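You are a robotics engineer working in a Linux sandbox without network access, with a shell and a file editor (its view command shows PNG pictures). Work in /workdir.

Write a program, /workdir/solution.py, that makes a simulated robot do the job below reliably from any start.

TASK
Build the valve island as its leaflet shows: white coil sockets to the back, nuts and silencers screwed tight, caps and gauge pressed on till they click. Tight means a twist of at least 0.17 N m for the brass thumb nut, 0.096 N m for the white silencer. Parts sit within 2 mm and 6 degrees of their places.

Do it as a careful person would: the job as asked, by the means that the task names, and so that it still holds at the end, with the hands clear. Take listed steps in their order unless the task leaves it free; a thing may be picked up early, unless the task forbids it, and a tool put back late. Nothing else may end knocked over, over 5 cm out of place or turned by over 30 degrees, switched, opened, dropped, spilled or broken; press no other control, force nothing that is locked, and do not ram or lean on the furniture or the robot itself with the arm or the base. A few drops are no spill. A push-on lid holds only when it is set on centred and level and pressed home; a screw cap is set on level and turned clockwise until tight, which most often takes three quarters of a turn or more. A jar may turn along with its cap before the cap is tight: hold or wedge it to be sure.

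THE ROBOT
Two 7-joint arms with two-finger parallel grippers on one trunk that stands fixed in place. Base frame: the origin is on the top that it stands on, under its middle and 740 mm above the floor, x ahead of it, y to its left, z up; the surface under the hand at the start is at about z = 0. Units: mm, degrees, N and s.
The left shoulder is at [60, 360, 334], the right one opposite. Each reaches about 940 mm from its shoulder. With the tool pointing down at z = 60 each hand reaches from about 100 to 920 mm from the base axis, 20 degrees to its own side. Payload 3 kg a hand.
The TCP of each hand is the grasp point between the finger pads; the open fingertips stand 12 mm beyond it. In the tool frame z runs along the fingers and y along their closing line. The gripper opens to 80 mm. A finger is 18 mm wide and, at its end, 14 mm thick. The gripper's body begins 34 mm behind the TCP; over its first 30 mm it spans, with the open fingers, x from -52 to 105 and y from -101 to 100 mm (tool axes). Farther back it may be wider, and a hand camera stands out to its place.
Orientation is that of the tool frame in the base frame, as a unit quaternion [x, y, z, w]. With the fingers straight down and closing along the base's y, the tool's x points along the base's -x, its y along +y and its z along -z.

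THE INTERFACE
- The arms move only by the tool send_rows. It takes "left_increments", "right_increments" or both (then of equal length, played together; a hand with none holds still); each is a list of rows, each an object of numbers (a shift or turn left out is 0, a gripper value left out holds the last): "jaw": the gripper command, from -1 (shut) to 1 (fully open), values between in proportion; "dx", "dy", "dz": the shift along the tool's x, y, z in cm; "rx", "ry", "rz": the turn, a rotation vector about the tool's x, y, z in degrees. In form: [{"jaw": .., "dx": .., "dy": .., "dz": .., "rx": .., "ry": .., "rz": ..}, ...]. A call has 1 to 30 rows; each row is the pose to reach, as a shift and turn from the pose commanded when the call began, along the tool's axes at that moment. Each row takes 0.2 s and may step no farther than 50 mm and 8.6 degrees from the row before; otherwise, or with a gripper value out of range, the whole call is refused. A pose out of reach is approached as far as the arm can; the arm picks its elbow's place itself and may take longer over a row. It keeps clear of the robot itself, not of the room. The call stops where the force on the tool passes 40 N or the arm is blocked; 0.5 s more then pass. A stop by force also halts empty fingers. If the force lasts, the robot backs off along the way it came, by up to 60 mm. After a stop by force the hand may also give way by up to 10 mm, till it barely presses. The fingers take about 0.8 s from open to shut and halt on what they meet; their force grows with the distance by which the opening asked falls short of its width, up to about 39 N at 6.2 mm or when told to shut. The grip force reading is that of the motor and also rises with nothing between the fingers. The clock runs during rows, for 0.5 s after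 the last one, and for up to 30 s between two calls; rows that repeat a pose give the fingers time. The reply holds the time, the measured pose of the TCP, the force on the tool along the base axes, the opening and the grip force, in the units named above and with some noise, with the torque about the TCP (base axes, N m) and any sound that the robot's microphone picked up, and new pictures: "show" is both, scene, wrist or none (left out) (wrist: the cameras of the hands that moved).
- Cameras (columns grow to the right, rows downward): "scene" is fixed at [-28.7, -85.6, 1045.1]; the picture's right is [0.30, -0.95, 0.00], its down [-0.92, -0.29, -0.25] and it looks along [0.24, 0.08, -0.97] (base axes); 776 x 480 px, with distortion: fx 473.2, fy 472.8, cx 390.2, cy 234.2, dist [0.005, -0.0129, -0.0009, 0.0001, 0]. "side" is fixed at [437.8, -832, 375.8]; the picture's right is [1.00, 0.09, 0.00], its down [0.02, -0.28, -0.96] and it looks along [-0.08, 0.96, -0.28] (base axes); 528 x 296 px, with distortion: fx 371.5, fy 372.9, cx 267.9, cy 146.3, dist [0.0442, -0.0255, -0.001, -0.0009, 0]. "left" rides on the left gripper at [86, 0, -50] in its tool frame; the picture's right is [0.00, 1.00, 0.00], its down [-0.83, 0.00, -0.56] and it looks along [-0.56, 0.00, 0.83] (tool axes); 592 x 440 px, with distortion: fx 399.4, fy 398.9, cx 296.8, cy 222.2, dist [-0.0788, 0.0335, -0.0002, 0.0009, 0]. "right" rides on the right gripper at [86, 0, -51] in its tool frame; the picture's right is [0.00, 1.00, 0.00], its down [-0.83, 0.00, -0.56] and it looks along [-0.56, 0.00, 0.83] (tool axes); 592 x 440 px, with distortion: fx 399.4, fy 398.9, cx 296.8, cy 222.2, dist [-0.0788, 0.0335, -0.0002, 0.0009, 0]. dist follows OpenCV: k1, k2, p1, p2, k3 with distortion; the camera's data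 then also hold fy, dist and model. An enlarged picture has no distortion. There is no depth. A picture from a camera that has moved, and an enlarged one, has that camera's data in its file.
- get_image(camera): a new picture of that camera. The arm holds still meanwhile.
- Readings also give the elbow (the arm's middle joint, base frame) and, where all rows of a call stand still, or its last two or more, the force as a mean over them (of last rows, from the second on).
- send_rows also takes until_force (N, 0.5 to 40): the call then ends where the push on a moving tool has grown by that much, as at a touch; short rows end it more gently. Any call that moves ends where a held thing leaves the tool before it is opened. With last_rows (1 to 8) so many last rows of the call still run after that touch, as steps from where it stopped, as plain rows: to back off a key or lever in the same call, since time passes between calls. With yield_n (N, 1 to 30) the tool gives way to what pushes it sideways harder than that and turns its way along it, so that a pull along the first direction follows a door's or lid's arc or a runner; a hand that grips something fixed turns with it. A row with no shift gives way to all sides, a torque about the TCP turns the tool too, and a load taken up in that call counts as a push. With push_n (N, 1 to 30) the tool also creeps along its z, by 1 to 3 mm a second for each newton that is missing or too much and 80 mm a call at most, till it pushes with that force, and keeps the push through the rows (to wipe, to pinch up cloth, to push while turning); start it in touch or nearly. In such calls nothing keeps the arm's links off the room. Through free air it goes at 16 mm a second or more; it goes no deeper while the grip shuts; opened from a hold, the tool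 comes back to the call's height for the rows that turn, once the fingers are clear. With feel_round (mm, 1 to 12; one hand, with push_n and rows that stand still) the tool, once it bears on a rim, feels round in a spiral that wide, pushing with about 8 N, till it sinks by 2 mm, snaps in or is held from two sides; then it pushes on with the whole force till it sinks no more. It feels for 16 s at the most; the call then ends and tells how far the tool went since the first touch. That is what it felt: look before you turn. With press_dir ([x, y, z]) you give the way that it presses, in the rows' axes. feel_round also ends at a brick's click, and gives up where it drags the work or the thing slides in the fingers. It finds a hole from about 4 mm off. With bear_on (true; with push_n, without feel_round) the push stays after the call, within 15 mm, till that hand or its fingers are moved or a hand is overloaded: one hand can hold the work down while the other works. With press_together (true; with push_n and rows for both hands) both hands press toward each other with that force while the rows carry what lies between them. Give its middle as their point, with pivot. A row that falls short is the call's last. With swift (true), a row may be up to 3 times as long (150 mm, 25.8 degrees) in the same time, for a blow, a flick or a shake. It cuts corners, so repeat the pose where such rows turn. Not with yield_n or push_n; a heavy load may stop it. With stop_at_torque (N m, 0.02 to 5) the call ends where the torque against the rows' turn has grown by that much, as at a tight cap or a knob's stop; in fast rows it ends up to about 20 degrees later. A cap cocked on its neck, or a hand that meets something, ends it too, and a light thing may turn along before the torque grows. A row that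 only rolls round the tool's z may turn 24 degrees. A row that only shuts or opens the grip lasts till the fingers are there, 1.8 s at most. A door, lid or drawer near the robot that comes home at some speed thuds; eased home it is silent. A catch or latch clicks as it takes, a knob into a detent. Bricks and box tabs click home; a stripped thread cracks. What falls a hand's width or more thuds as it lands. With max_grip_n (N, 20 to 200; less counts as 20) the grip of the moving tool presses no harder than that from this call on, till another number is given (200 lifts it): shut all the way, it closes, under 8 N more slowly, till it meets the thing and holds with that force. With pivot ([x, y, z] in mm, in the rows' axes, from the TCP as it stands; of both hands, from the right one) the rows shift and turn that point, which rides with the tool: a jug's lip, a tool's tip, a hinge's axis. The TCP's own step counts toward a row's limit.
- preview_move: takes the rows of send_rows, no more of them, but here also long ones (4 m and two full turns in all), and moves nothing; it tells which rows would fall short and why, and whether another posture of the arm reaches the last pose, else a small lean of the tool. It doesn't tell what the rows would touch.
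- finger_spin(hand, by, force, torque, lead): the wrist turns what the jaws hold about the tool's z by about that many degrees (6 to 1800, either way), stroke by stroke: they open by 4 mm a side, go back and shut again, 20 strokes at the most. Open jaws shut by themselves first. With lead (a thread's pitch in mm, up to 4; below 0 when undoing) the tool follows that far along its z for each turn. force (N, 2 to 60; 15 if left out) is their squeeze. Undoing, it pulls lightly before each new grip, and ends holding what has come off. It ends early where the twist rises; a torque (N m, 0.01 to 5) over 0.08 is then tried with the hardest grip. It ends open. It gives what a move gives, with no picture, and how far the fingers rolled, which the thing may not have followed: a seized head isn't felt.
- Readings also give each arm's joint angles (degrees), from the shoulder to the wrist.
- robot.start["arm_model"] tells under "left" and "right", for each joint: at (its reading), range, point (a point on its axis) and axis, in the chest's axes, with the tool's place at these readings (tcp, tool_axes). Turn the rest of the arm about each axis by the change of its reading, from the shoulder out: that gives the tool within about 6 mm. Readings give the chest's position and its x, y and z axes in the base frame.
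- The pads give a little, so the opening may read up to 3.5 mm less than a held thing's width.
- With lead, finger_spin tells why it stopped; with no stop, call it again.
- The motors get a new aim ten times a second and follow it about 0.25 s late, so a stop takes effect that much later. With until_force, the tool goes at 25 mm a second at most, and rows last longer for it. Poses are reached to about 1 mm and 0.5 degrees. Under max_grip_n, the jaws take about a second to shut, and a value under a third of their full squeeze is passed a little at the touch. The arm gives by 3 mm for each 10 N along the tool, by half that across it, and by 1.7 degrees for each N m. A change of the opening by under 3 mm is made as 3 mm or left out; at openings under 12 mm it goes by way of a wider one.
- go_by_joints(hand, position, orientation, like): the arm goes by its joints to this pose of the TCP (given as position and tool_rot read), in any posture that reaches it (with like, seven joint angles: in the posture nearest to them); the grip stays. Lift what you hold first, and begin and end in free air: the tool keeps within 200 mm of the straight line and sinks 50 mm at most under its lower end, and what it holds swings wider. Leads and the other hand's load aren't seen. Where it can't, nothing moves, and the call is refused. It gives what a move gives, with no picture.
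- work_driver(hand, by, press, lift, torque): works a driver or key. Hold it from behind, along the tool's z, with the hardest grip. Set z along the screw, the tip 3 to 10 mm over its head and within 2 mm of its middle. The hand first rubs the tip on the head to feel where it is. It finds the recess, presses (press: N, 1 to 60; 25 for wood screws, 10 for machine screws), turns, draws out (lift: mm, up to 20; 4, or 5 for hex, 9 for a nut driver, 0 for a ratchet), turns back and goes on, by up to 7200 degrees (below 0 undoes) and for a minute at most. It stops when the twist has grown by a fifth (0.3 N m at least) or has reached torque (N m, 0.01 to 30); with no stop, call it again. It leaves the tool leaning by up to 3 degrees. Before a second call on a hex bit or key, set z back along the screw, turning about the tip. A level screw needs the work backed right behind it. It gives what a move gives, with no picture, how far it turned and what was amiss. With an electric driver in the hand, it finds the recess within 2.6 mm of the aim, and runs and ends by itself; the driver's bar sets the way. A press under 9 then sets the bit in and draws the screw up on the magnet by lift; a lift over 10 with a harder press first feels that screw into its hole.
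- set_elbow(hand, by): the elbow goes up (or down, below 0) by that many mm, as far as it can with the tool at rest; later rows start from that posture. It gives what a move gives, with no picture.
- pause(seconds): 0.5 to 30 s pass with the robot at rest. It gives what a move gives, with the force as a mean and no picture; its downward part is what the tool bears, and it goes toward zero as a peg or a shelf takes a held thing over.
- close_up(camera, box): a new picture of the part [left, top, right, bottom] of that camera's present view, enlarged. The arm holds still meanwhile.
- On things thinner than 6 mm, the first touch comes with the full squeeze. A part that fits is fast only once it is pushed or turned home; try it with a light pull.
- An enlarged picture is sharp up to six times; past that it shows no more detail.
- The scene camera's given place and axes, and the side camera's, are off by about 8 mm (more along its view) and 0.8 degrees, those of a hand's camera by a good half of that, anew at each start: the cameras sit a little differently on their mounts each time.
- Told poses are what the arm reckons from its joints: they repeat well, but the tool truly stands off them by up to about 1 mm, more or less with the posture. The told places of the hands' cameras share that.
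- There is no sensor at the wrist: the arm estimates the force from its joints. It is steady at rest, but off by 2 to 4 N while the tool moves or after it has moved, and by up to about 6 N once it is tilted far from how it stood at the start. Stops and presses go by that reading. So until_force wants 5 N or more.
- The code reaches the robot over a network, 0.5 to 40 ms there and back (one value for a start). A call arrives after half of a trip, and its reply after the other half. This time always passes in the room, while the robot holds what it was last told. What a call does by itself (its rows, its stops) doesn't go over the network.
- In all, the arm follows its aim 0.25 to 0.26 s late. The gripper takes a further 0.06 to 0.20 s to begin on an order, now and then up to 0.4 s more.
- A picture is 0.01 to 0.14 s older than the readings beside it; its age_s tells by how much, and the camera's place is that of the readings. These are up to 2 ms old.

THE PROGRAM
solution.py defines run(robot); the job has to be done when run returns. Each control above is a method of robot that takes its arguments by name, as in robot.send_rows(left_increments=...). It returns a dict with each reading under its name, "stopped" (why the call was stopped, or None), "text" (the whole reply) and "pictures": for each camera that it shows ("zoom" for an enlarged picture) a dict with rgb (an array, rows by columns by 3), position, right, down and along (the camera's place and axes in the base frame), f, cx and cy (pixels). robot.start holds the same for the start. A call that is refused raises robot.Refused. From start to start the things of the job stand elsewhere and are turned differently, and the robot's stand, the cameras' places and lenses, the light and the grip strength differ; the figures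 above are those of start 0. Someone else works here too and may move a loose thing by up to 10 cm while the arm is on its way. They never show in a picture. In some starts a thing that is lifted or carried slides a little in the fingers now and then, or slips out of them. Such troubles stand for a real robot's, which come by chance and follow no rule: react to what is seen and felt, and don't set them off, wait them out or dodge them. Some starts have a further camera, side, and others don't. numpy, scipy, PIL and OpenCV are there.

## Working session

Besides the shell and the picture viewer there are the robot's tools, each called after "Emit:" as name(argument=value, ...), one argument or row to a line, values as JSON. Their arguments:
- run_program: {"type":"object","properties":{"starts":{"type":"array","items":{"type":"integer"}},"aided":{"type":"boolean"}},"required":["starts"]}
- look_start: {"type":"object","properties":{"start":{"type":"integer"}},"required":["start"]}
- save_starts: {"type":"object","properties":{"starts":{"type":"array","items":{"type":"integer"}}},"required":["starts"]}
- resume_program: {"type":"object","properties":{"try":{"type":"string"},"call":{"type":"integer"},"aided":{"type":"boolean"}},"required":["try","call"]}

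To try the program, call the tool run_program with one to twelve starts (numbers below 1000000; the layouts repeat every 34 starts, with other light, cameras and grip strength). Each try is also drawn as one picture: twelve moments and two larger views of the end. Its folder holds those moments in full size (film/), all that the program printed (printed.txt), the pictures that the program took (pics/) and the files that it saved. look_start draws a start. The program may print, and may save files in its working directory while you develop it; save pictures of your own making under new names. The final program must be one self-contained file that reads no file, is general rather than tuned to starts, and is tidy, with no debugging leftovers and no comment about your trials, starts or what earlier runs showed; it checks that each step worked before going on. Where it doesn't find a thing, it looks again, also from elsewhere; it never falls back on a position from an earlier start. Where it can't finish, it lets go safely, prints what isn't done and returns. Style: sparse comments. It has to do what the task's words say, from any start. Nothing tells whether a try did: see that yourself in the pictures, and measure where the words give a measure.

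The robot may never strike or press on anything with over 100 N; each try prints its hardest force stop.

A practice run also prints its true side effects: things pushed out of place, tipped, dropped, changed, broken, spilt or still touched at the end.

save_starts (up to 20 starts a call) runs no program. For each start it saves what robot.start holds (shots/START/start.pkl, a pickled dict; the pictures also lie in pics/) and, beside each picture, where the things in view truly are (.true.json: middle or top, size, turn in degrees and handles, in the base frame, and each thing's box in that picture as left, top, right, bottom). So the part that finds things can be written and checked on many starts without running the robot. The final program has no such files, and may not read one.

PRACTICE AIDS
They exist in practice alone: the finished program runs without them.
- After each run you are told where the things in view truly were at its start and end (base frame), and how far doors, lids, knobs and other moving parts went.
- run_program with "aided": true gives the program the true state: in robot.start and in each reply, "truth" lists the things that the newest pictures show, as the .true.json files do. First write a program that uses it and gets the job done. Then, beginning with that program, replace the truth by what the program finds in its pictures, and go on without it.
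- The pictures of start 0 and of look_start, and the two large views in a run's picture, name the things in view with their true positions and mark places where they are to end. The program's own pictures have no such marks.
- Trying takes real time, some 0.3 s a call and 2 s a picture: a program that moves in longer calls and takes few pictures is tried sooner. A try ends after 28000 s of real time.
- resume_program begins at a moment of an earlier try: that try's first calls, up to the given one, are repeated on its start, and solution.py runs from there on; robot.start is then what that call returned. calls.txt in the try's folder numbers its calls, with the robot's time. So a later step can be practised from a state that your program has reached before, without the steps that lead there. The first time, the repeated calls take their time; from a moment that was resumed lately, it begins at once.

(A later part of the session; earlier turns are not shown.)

```bash
cd /workdir; wc -l src/*.py; ls runs | tail -20
```

```text
    92 src/p0_head.py
   128 src/p1_kin.py
   124 src/p2_shapes.py
   112 src/p3_parts.py
   330 src/p4_vision.py
   269 src/p5_find.py
   123 src/p6_rig.py
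   276 src/p7_room.py
   206 src/p8_survey.py
   357 src/p9_finder.py
   483 src/pa_plan.py
   310 src/pb_work.py
   151 src/pc_job.py
  2961 total
012_start48
012_start55
012_start56
012_start57
012_start58
013_start39
013_start44
013_start57
014_start100
014_start101
014_start72
014_start78
014_start83
014_start86
014_start93
014_start94
014_start96
014_start97
014_start98
014_start99
```

```bash
cd /workdir; cat src/pa_plan.py
```

```text
# ---------------------------------------------------------------- ways to take a part and put it down

X, Y, Z = np.eye(3)
# Where the pads go: a point of the part, the closing line (None for any line across its axis), the width
# there, and how far the fingertips pass the point. The part may shift as a rough hold closes on it.
Hold = namedtuple("Hold", "point line width depth rough", defaults=[False])
VALVE_HOLDS = [Hold((0, STEM_BACK, 48), None, 9, 10), Hold((0, 0, 18), Y, 52, 7), Hold((0, 0, 18), X, 22, 7)]
HOLDS = {
    "seal": [Hold((0, 0, 2.5), Y, 52, 4.5), Hold((0, 0, 2.5), X, 22, 4.5)],
    "blue valve": VALVE_HOLDS,
    "red valve": VALVE_HOLDS,
    "green valve": VALVE_HOLDS,
    "block": [Hold((0, 0, 21), Y, 52, 10), Hold((0, 0, 21), X, 22, 10)],
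    "bar": [Hold((x, 0, 4), Y, 16, 3) for x in (8, -8, 17, -17)],
    "nut": [Hold((0, 0, 10), None, 24.5, 8), Hold((0, 0, 9), None, 24.5, 5.5), Hold((0, 0, 7.5), Z, 15, 8)],
    "coil": [Hold((0, 4.5, 18), Y, 33, 8), Hold((0, 0, 18), X, 22, 8)],
    "cap": [Hold((0, 0, 8), None, 18, 6.5), Hold((0, 0, 7), Z, 14, 6.5)],
    "silencer": [Hold((0, 0, 24), None, 18, 8), Hold((0, 0, 28), None, 18, 5.5), Hold((0, 0, 12), Z, 40, 6)],
    "gauge": [Hold((0, 0, 27), None, 40, 6)],
}
RAKE = Hold(None, None, 0, 0, True)
PITCHES, ASIDES = range(-50, 71, 10), (0, 4, -4, 8, -8, 15, -15, 22, -22)
TOUCH, LEAN = 9.0, 18.0


class Berth:
    """A place on a base for a part. The part meets its pins or its hole at the height entry over that place,
    and may be let go up to drop too high; sweep is the turn that the wrist must be able to make there."""

    fastened = False

    def __init__(self, name, T, base, entry=0.0, drop=1.5, sweep=0.0):
        self.name, self.T, self.base, self.entry, self.drop, self.sweep = name, T, base, entry, drop, sweep
        self.most_slant = 2.5 if sweep else 82

    def suits(self, part, T):
        """Whether the hand can bring the part here after taking it at T."""
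        return tilt_of(self.T @ inv(part.T) @ T @ DOWN) <= self.most_slant

    def goals(self, held):
        """The poses that all count as this place, each with a cost, as far as the fingers close level there."""
        period, line = KINDS[self.name].period, (self.T @ inv(held))[:3, 1]
        if abs(line[2]) > 0.3:
            return []
        yaws = np.arange(0, 360, period)
        if period == ROUND:
            yaws = np.arange(0, 360, 15) + yaw_of(self.T) - line_yaw(line)
        return [(0.0, pose(self.T[:3, 3], (turn("z", yaw) @ self.T)[:3, :3])) for yaw in yaws]

    def has(self, part):
        """Whether the part stands in this place already, home or not."""
        off = part.T[:3, 3] - self.T[:3, 3]
        return np.hypot(*off[:2]) < 2.5 and -3 < off[2] < self.entry + 1 and tilt_of(part.T) < 6

    def has_room(self, room, goal):
        return True

    def settled(self, goal):
        return goal

    def seat(self, worker, hand, T, stance):
        """Brings the load down to where it is let go; T is the tool's pose with the load at home."""
        height = worker.peck(hand, T, self.entry, stance.lift or -0.5, TOUCH)
        if height is not None and height > stance.lift + 2:
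            worker.feel(hand, 10)
            height = (worker.rig.tool(hand) - T)[2, 3]
        return height is not None and height < max(self.entry - 4, stance.lift + 2)

    def fasten(self, worker, hand, part, T, stance):
        pass


class Rest:
    """A free spot where a part is to lie with its axis tilt degrees off the vertical, and toward heading if that
    is given. It may be let go a little short of that tilt, and then settles. The hand cannot lean far close to
    the table, so a part that is being turned over may be let go higher."""

    base, sweep, most_slant, fastened = None, 0.0, 82, False

    def __init__(self, part, spot, tilt, heading=None):
        self.name, self.spot, self.tilt, self.heading = part.name, spot, tilt, heading
        self.drop = 15 if abs(tilt - tilt_of(part.T)) > 30 else 7 if part.name in ("seal", "bar") else 4

    def suits(self, part, T):
        return bool(self.pitches(inv(T) @ part.T))

    def pitches(self, held):
        """Pairs of a pitch of the tool and of how far the part is from its tilt with it, the nearest first."""
        pitches = np.arange(-55, 76, 5)
        upward = np.sin(np.radians(pitches)) * held[0, 2] - np.cos(np.radians(pitches)) * held[2, 2]
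        off = abs(np.degrees(np.arccos(upward.clip(-1, 1))) - self.tilt)
        return [(pitches[i], off[i]) for i in np.argsort(off + abs(pitches) / 100)[:9] if off[i] < LEAN]

    def lay(self, R):
        shape = SHAPES[self.name]
        return resting(shape, shift(*self.spot) @ pose(rot=R[:3, :3]) @ shift(*-shape.middle), self.spot[2])

    def goals(self, held):
        out = []
        for pitch, off in self.pitches(held):
            R = DOWN @ turn("y", pitch) @ held
            yaws = range(0, 360, 45) if self.heading is None else [self.heading - heading_of(R)]
            out += [(0.7 * off, self.lay(turn("z", yaw) @ R)) for yaw in yaws]
        return out

    def has_room(self, room, goal):
        return room.tree.query(apply(goal, SHAPES[self.name].cloud[::3]), distance_upper_bound=9)[0].min() > 8

    def settled(self, goal):
        axis = np.cross(UP, goal[:3, 2])
        return self.lay(twist(np.r_[0, 0, 0, unit(axis) * (self.tilt - tilt_of(goal))]) @ goal)

    def has(self, part):
        return False


class Stance:
    """A pose of the tool at a part, with the opening that has most room there and the arm's postures."""

    def __init__(self, T, lift, opening, cost):
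        self.T, self.lift, self.opening, self.cost = T, lift, opening, cost
        self.q = self.high = self.q_high = self.spare = self.granted = None


# The effort is what of the cost goes to taking the part.
Plan = namedtuple("Plan", "hand part hold pick berth goal place effort cost")


def grip_pose(point, yaw, pitch, depth):
    return shift(*point) @ turn("z", yaw) @ DOWN @ turn("y", pitch) @ shift(z=depth - 12)


def stands_round(part):
    return KINDS[part.name].period == ROUND and abs(part.T[2, 2]) > 0.995


class Planner:
    def __init__(self, room):
        self.room, self.failed, self.shifted, self.cleared = room, [], [], []
        self.memo, self.need, self.asks = {}, 0.9, True

    def forget(self):
        self.memo, self.need = {}, 0.9

    def start_afresh(self):
        self.failed, self.shifted, self.room.barred = [], [], []

    @contextmanager
    def supposing(self, gone, come=()):
        room, things, memo = self.room, self.room.things, self.memo
        room.replace(gone, come)
        self.forget()
        try:
            yield
        finally:
            room.things, self.memo = things, memo
            room.update()

    def closings(self, part, slope=0.3):
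        """Rows of cost, hold and the tool's yaw, for all the ways to close the fingers level on the part."""
        axis = part.T[:3, 2]
        for rank, hold in enumerate(HOLDS[part.name]):
            if hold.line is None and abs(axis[2]) > 0.995:
                yaws = yaw_of(self.room.island if stands_round(part) else part.T) + np.arange(0, 360, 15)
            else:
                line = unit(np.cross(axis, UP)) if hold.line is None else part.T[:3, :3] @ hold.line
                yaws = line_yaw(line) + np.array([0, 180]) if abs(line[2]) < slope else ()
            yield from ((2.0 * rank, hold, yaw) for yaw in yaws)

    def true_grips(self, part):
        for (cost, hold, yaw), pitch in itertools.product(self.closings(part), PITCHES):
            yield cost + abs(pitch) / 5, hold, grip_pose(apply(part.T, hold.point), yaw, pitch, hold.depth)

    def rough_grips(self, part):
        """Grips askew or off centre, which will do to get the part out of a corner, unless they take it
        with the mere edge of a pad."""
        cloud = apply(part.T, part.shape.cloud)
        for cost, hold, yaw in self.closings(part, 0.75):
            skews = (0,) if hold.line is None and abs(part.T[2, 2]) > 0.995 else (0, 15, -15, 30, -30)
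            for skew, aside, pitch in itertools.product(skews, ASIDES[:3 if stands_round(part) else None], PITCHES):
                point = apply(part.T, hold.point) + apply(turn("z", yaw + skew), aside * X)
                T = grip_pose(point, yaw + skew, pitch, hold.depth)
                x, y, z = apply(inv(T), cloud).T
                y, core = y[(abs(x) < 9) & (z < 12)], y[(abs(x) < 7) & (z < 9.5)]
                if len(core) > 4 and max(8, np.ptp(y) - 2.5) < np.ptp(core) < 66:
                    T = T @ shift(y=(y.min() + y.max()) / 2)
                    rough = hold._replace(point=(inv(part.T) @ T)[:3, 3], width=round(np.ptp(y)), rough=True)
                    yield cost + abs(skew) / 6 + abs(aside) / 2 + abs(pitch) / 5, rough, T

    def grips(self, part, rough=False):
        """Rows of cost, hold and tool pose, the cheapest first."""
        key = part.name, part.T.tobytes(), rough
        if key not in self.memo:
            self.memo[key] = sorted((self.rough_grips if rough else self.true_grips)(part), key=lambda grip: grip[0])
        return self.memo[key]

    def clearance(self, T, width, most):
        """A stance at T, or up to most above it, if the hand has room there."""
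        room = self.room
        for lift in np.arange(0, most + 0.1, 1.0):
            at = shift(z=lift) @ T
            fingers, body, floor = room.hand_gaps(at, width + 5)
            short = self.need - min(fingers, floor, body - 3)
            if short <= 0:
                break
            if lift + short > most:
                return None
        else:
            return None
        sides = []
        for spare in (14, 9, 5):
            if room.hand_gaps(at, width + spare)[0] >= self.need:
                sides.append((min(room.hand_gaps(shift(z=3) @ at, width + spare)[0], spare / 2), width + spare))
        side, opening = max(sides)
        cost = 12 * np.exp(-side / 1.5) + 6 * np.exp(-body / 6) + 0.4 * lift + 0.5 * max(lift - 5, 0) ** 2
        return Stance(at, lift, opening, cost)

    def stance(self, hand, T, width, most, load=None, sweep=0.0):
        """The same, if this arm also gets there from above with that load."""
        key = (T.round(1) + 0.0).tobytes(), width, most, sweep
        if key not in self.memo:
            self.memo[key] = self.clearance(T, width, most)
        if (hand, key) not in self.memo:
            self.memo[hand, key] = self.memo[key] and self.posture(hand, copy.copy(self.memo[key]), load, sweep)
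        return self.memo[hand, key]

    def posture(self, hand, stance, load, sweep):
        room, arm, T = self.room, self.room.rig.arms[hand], stance.T
        failures = [F for h, F in self.failed if h == hand and alike(F, T, 20, 25)]
        if sum(alike(F, T, 8, 6) for F in failures) > 1:
            return None
        for angle in np.linspace(0, sweep, int(sweep / 15) + 1)[1:]:
            if room.hand_room(T @ turn("z", angle), stance.opening) < self.need:
                return None
        q, cost, spare = room.postures(hand, T, 0, stance.opening)
        if sweep and len(q):
            ends = q + sweep * np.eye(7)[6] * np.sign(arm.axes[6] @ arm.tool[:3, 2])
            middle, last = (np.min(room.arm_gaps(hand, p, stance.opening), 0) for p in ((q + ends) / 2, ends))
            keep = (arm.slack(ends) > 8) & (np.minimum(middle, last) > 0)
            q, cost, spare = q[keep], (cost + 8 * np.exp(-np.minimum(middle, last).clip(0) / 12))[keep], spare[keep]
        if not len(q):
            return None
        best = np.argmin(cost)
        _, stance.high, stance.q_high, tight = room.way_up(hand, q[best], T, stance.opening, load)
        stance.q, stance.spare = q[best], min(spare[best], tight)
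        if stance.spare < -DOUBT:
            return None
        stance.cost += cost[best] + 6 * np.exp(-(stance.spare + DOUBT) / 6) + 9 * len(failures)
        return stance

    def granted(self, hand, stance):
        """Close to its own parts the robot has the last word on what is in reach."""
        if stance.granted is None:
            stance.granted = not self.asks or stance.spare > 2 * DOUBT or all(
                self.room.allows(hand, T) for T in (stance.T, self.room.over(stance.T, 45), stance.high))
        return stance.granted

    def put(self, hand, held, width, berth, limit=np.inf):
        """The cheapest way under that limit to bring a part that is so held to the berth: cost, goal and stance."""
        best, load = (limit, None, None), (Thing(berth.name, None), held)
        for cost, goal in berth.goals(held):
            T = goal @ inv(held)
            slant = tilt_of(T @ DOWN)
            cost += slant / 8
            if slant <= berth.most_slant and cost + 1 < best[0] and berth.has_room(self.room, goal):
                stance = self.stance(hand, T, width, berth.drop, load, berth.sweep)
                if stance and cost + stance.cost < best[0] and self.granted(hand, stance):
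                    best = (cost + stance.cost, goal, stance)
        return best

    def put_held(self, hand, held, width, berth):
        """The same for a part that is in the hand already, if need be with no room to spare."""
        for self.need, self.asks in ((0.9, True), (-0.8, True), (-0.8, False)):
            self.memo = {}
            _, goal, stance = self.put(hand, held, width, berth)
            if stance:
                return goal, stance
        raise Trouble(f"no way to set the {berth.name} down")

    def plan(self, part, berth, rough=False):
        """The cheapest way to take the part to the berth in one move, if there is any."""
        best, least = None, np.inf
        in_place = berth.fastened and berth.has(part)
        for base, hold, T in self.grips(part, rough):
            if least < base + 4:
                break
            for hand in HANDS if berth.suits(part, T) else ():
                pick = self.stance(hand, T, hold.width, 3.0 if rough else 5.0, None, berth.sweep * in_place)
                if pick and (effort := base + pick.cost) < least and self.granted(hand, pick):
                    cost, goal, place = (0, part.T, pick) if in_place else \
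                        self.put(hand, inv(pick.T) @ part.T, hold.width, berth, least - effort)
                    if place and (cost := cost + effort + np.abs(place.q - pick.q).max() / 60) < least:
                        best, least = Plan(hand, part, hold, pick, berth, goal, place, effort, cost), cost
        return best

    def free_spots(self, part):
        """Points of the bench with room all round, in easy reach, the best first."""
        room = self.room
        spots = np.array([(x, y, room.table) for x in range(200, 521, 20) for y in range(-420, 561, 20)], float)
        local = apply(inv(room.island), spots)
        spots = spots[(abs(local[:, 0]) < 380) & (local[:, 1] < 160)]
        flat = np.vstack([apply(t.T, t.shape.cloud)[:, :2] for t in room.others(part)])
        free = cKDTree(flat).query(spots[:, :2])[0] - min(part.shape.radius, 40)
        merit = np.minimum(free, 70) - np.linalg.norm((spots - (400, room.island[1, 3] / 2, 0)) * (2, 1, 0), axis=1) / 12
        out = []
        for i in np.argsort(-merit):
            if free[i] > 15 and all(np.linalg.norm(spots[i] - p) > 90 for p in out):
                out.append(spots[i])
        return out[:6]

    def stands(self, part, berth=None):
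        """Where the part can be stood upright to be taken anew."""
        room, name = self.room, part.name
        stands = [Berth(name, T, None) for T in room.slots if name == "seal"]
        # One of the holder's end holes is too narrow for a silencer.
        for holder, x in itertools.product(room.named("holder"), HOLDER_HOLES):
            if name == "gauge" or (name == "silencer" and x == 0):
                T = holder.T @ shift(x, 0, 15) @ IN_HOLDER[name]
                stands.append(Berth(name, T, holder, 10 if name == "gauge" else 8, 2))
        if name == "silencer" and berth:
            stands.append(Berth(name, shift(z=berth.loose) @ berth.T, berth.base, berth.entry - berth.loose, 0))
        stands = [stand for stand in stands if not stand.has(part) and not any(
            overlap(Thing(name, stand.T), t) for t in room.others(stand.base, part) if t.name in KINDS)]
        return stands if name in IN_HOLDER else stands + [Rest(part, spot, 0) for spot in self.free_spots(part)[:4]]

    def beds(self, part, tilt):
        """Where the part can be laid with that tilt, those with the most room along its axis first."""
        tree = cKDTree(np.vstack([apply(t.T, t.shape.cloud)[:, :2] for t in self.room.others(part)]))
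        ranked = []
        for spot, heading in itertools.product(self.free_spots(part), range(0, 360, 30)):
            lane = apply(shift(*spot) @ turn("z", heading), np.linspace((-40, 0, 0), (120, 0, 0), 9))
            merit = min(tree.query(lane[:, :2])[0].min(), 50) + min(lane[2:, 0].min() - 300, 0) / 5
            ranked.append((merit + 6 * np.cos(np.radians(heading - 225)), Rest(part, spot, tilt, heading)))
        return [rest for _, rest in sorted(ranked, key=lambda r: -r[0])[:30]]

    def rests(self, part):
        """Where the part can be put the way it lies."""
        if tilt_of(part.T) < 20:
            return [Rest(part, spot, 0) for spot in self.free_spots(part)[:4] if part.name != "silencer"]
        return self.beds(part, round(tilt_of(part.T)))[:12]

    def leads_on(self, plan, way, goal):
        """What that way to the goal gives once the plan has been carried out."""
        there = Thing(plan.part.name, plan.berth.settled(plan.goal))
        with self.supposing([plan.part], [there]):
            return way(there, goal)

    def upright(self, part, berth):
        """A move to the berth, or else to where the part stands ready for it."""
        if plan := self.plan(part, berth):
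            return plan
        plans = filter(None, (self.plan(part, stand) for stand in self.stands(part, berth)))
        if part.name in IN_HOLDER:
            return min(plans, key=lambda plan: plan.cost, default=None)
        return next((plan for plan in plans if self.leads_on(plan, self.plan, berth)), None)

    def lay_down(self, part, berth):
        """A move that lays a fallen part on its side where it can be stood up from."""
        fallback, flipped = None, tilt_of(part.T) > 120
        for bed in self.beds(part, 90 if flipped else round(tilt_of(part.T))):
            if plan := self.plan(part, bed):
                if self.leads_on(plan, self.upright, berth):
                    return plan
                if fallback is None and (flipped or np.linalg.norm(bed.spot - part.centre) > 60):
                    fallback = plan
        return fallback

    def approach(self, part, berth):
        """The next of the moves that take the part to the berth."""
        plan = self.upright(part, berth)
        if plan is None and tilt_of(part.T) >= 20:
            plan = self.lay_down(part, berth)
        if plan is None and tilt_of(part.T) > 120:
            plans = itertools.islice(self.removals(part, [False]), 3)
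            plan = next((plan for plan in plans if self.leads_on(plan, self.lay_down, berth)), None)
        return plan

    def removals(self, part, grips=(False, True)):
        """Moves that take the part to a free spot, those with a rough grip last."""
        for rough in grips:
            if any(self.stance(hand, T, hold.width, 3.0 if rough else 5.0)
                   for _, hold, T in self.grips(part, rough) for hand in HANDS):
                yield from filter(None, (self.plan(part, rest, rough) for rest in self.rests(part)))

    def dislodge(self, part, berth):
        """A move that gets the part out of a corner where it cannot be gripped well."""
        return next((plan for plan in self.removals(part, [True]) if self.leads_on(plan, self.approach, berth)), None)

    def hooks(self, part):
        """Rows of cost, tool pose and direction, in which one finger of the open hand stands behind the part."""
        cloud, (out, _) = apply(part.T, part.shape.cloud), self.room.outward(part.T)
        backs = np.arange(0, part.shape.radius + 25, 1.0)
        for bend, quarter, pitch in itertools.product(range(-60, 61, 15), range(0, 360, 90), PITCHES):
            way = apply(turn("z", bend), out)
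            R = turn("z", line_yaw(way) + quarter) @ DOWN @ turn("y", pitch)
            for finger, depth, aside in itertools.product(finger_boxes(80).reshape(2, 3, 6), (9, 6, 3.5), (0, 3, -3)):
                tip = apply(R, finger[0, BOX_CORNERS])
                at = (part.centre - tip.mean(0))[:2] + aside * np.cross(way, UP)[:2]
                T = shift(*at, cloud[:, 2].max() - depth - tip[:, 2].min()) @ R
                points = apply(inv(T), cloud[::2] + backs[:, None, None] * way)[:, :, None]
                gaps = np.maximum(finger[:, ::2] - points, points - finger[:, 1::2]).max(3).min((1, 2))
                if gaps[0] < 0 and gaps[-1] > 1.5:
                    back = backs[np.flatnonzero(gaps <= 1.5)[-1] + 1]
                    yield abs(bend) / 10 + abs(pitch) / 20 + abs(aside) - depth, shift(*-back * way) @ T, way

    def rake(self, part, berth):
        """A stroke of one finger that draws the part away from the robot's foot, where it cannot be gripped."""
        room, options, cloud = self.room, [], apply(part.T, part.shape.cloud)
        with self.supposing([part]):
            for cost, T, way in self.hooks(part) if room.outward(part.T)[1] < 150 else ():
                strokes = [length * way for length in (10, 20, 30, 40, 50)]
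                if (gap := room.hand_room(T, 80)) > 1 and all(
                        min(room.hand_room(shift(*s) @ T, 80), *room.tree.query(cloud + s)[0]) > 1 for s in strokes):
                    options.append((cost + 12 * np.exp(-gap / 2), T, shift(*strokes[-1]) @ part.T))
        for (cost, T, goal), hand in itertools.product(sorted(options, key=lambda option: option[0]), HANDS):
            stance = room.hand_room(T, 80) > 1 and self.posture(hand, Stance(T, 0.0, 80, cost), None, 0)
            if stance and self.granted(hand, stance):
                plan = Plan(hand, part, RAKE, stance, Berth(part.name, goal, None), goal, stance, cost, cost)
                if self.leads_on(plan, self.approach, berth):
                    return plan
        return None

    def make_room(self, part, berth):
        """A move that takes away a loose thing that is in the way at the part or at the berth."""
        def distance(thing):
            return min(np.linalg.norm(thing.centre - part.centre), np.linalg.norm(thing.centre - berth.T[:3, 3]) + 40)

        near = [t for t in self.room.others(part, *self.shifted) if t.loose and t.name in HOLDS and distance(t) < 130]
        near = sorted((t for t in near if t.name not in ("seal", "bar")), key=distance)[:5]
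        for count in range(1, len(near) + 1):
            with self.supposing(near[:count]):
                helps = self.approach(part, berth) or self.dislodge(part, berth)
            for thing in reversed(near[:count]) if helps else ():
                for plan in self.removals(thing):
                    if distance(Thing(thing.name, plan.goal)) > distance(thing) + 30:
                        self.shifted.append(thing)
                        return plan
        return None

    def next_move(self, parts, berth):
        parts = sorted(parts, key=lambda t: tilt_of(t.T))
        for self.asks, ways in ((True, [self.approach, self.dislodge, self.make_room, self.rake]),
                                (False, [self.approach])):
            self.forget()
            plans = [plan for part in parts if (plan := self.plan(part, berth))]
            if plans:
                return min(plans, key=lambda plan: plan.cost - 100 * berth.has(plan.part))
            for way, part in itertools.product(ways, parts):
                if not part.attached and (plan := way(part, berth)):
                    return plan
        return None

    def foresee(self, part, steps):
        """The first move for the part if it is left for the last berth of its kind among these steps."""
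        last = max(i for i, step in enumerate(steps) if step.name == part.name)
        used = {step.name for step in steps[:last]} - {part.name}
        come = [Thing(step.name, step.T) for step in steps[:last] if not alike(step.T, steps[last].T, 1, 1)]
        for thing in come:
            thing.fitted = True
        with self.supposing([t for t in self.room.things if t.loose and t.name in used], come):
            return self.approach(part, steps[last])

    def clearing_move(self, steps):
        """A move that takes a part away from the island before that grows so tall that the hand cannot get at it."""
        room, wanted = self.room, {step.name for step in steps[1:]} - {"seal"}
        self.asks = True
        self.forget()
        for part in [t for t in room.things if t.loose and t.name in wanted]:
            u, v, _ = abs(apply(inv(room.island), part.centre))
            if u > 260 or v > 170 or any(t is part and alike(T, part.T, 5, 180) for t, T in self.cleared):
                continue
            later, movable = self.foresee(part, steps), False
            for plan in itertools.islice(self.removals(part, [False] if later else [False, True]), 4):
                movable = True
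                if later and later.effort < plan.effort + 6:
                    break
                if (then := self.leads_on(plan, self.foresee, steps)) and not (later and later.effort < then.effort + 6):
                    return plan
            if later or movable:
                self.cleared.append((part, part.T))
        return None
```

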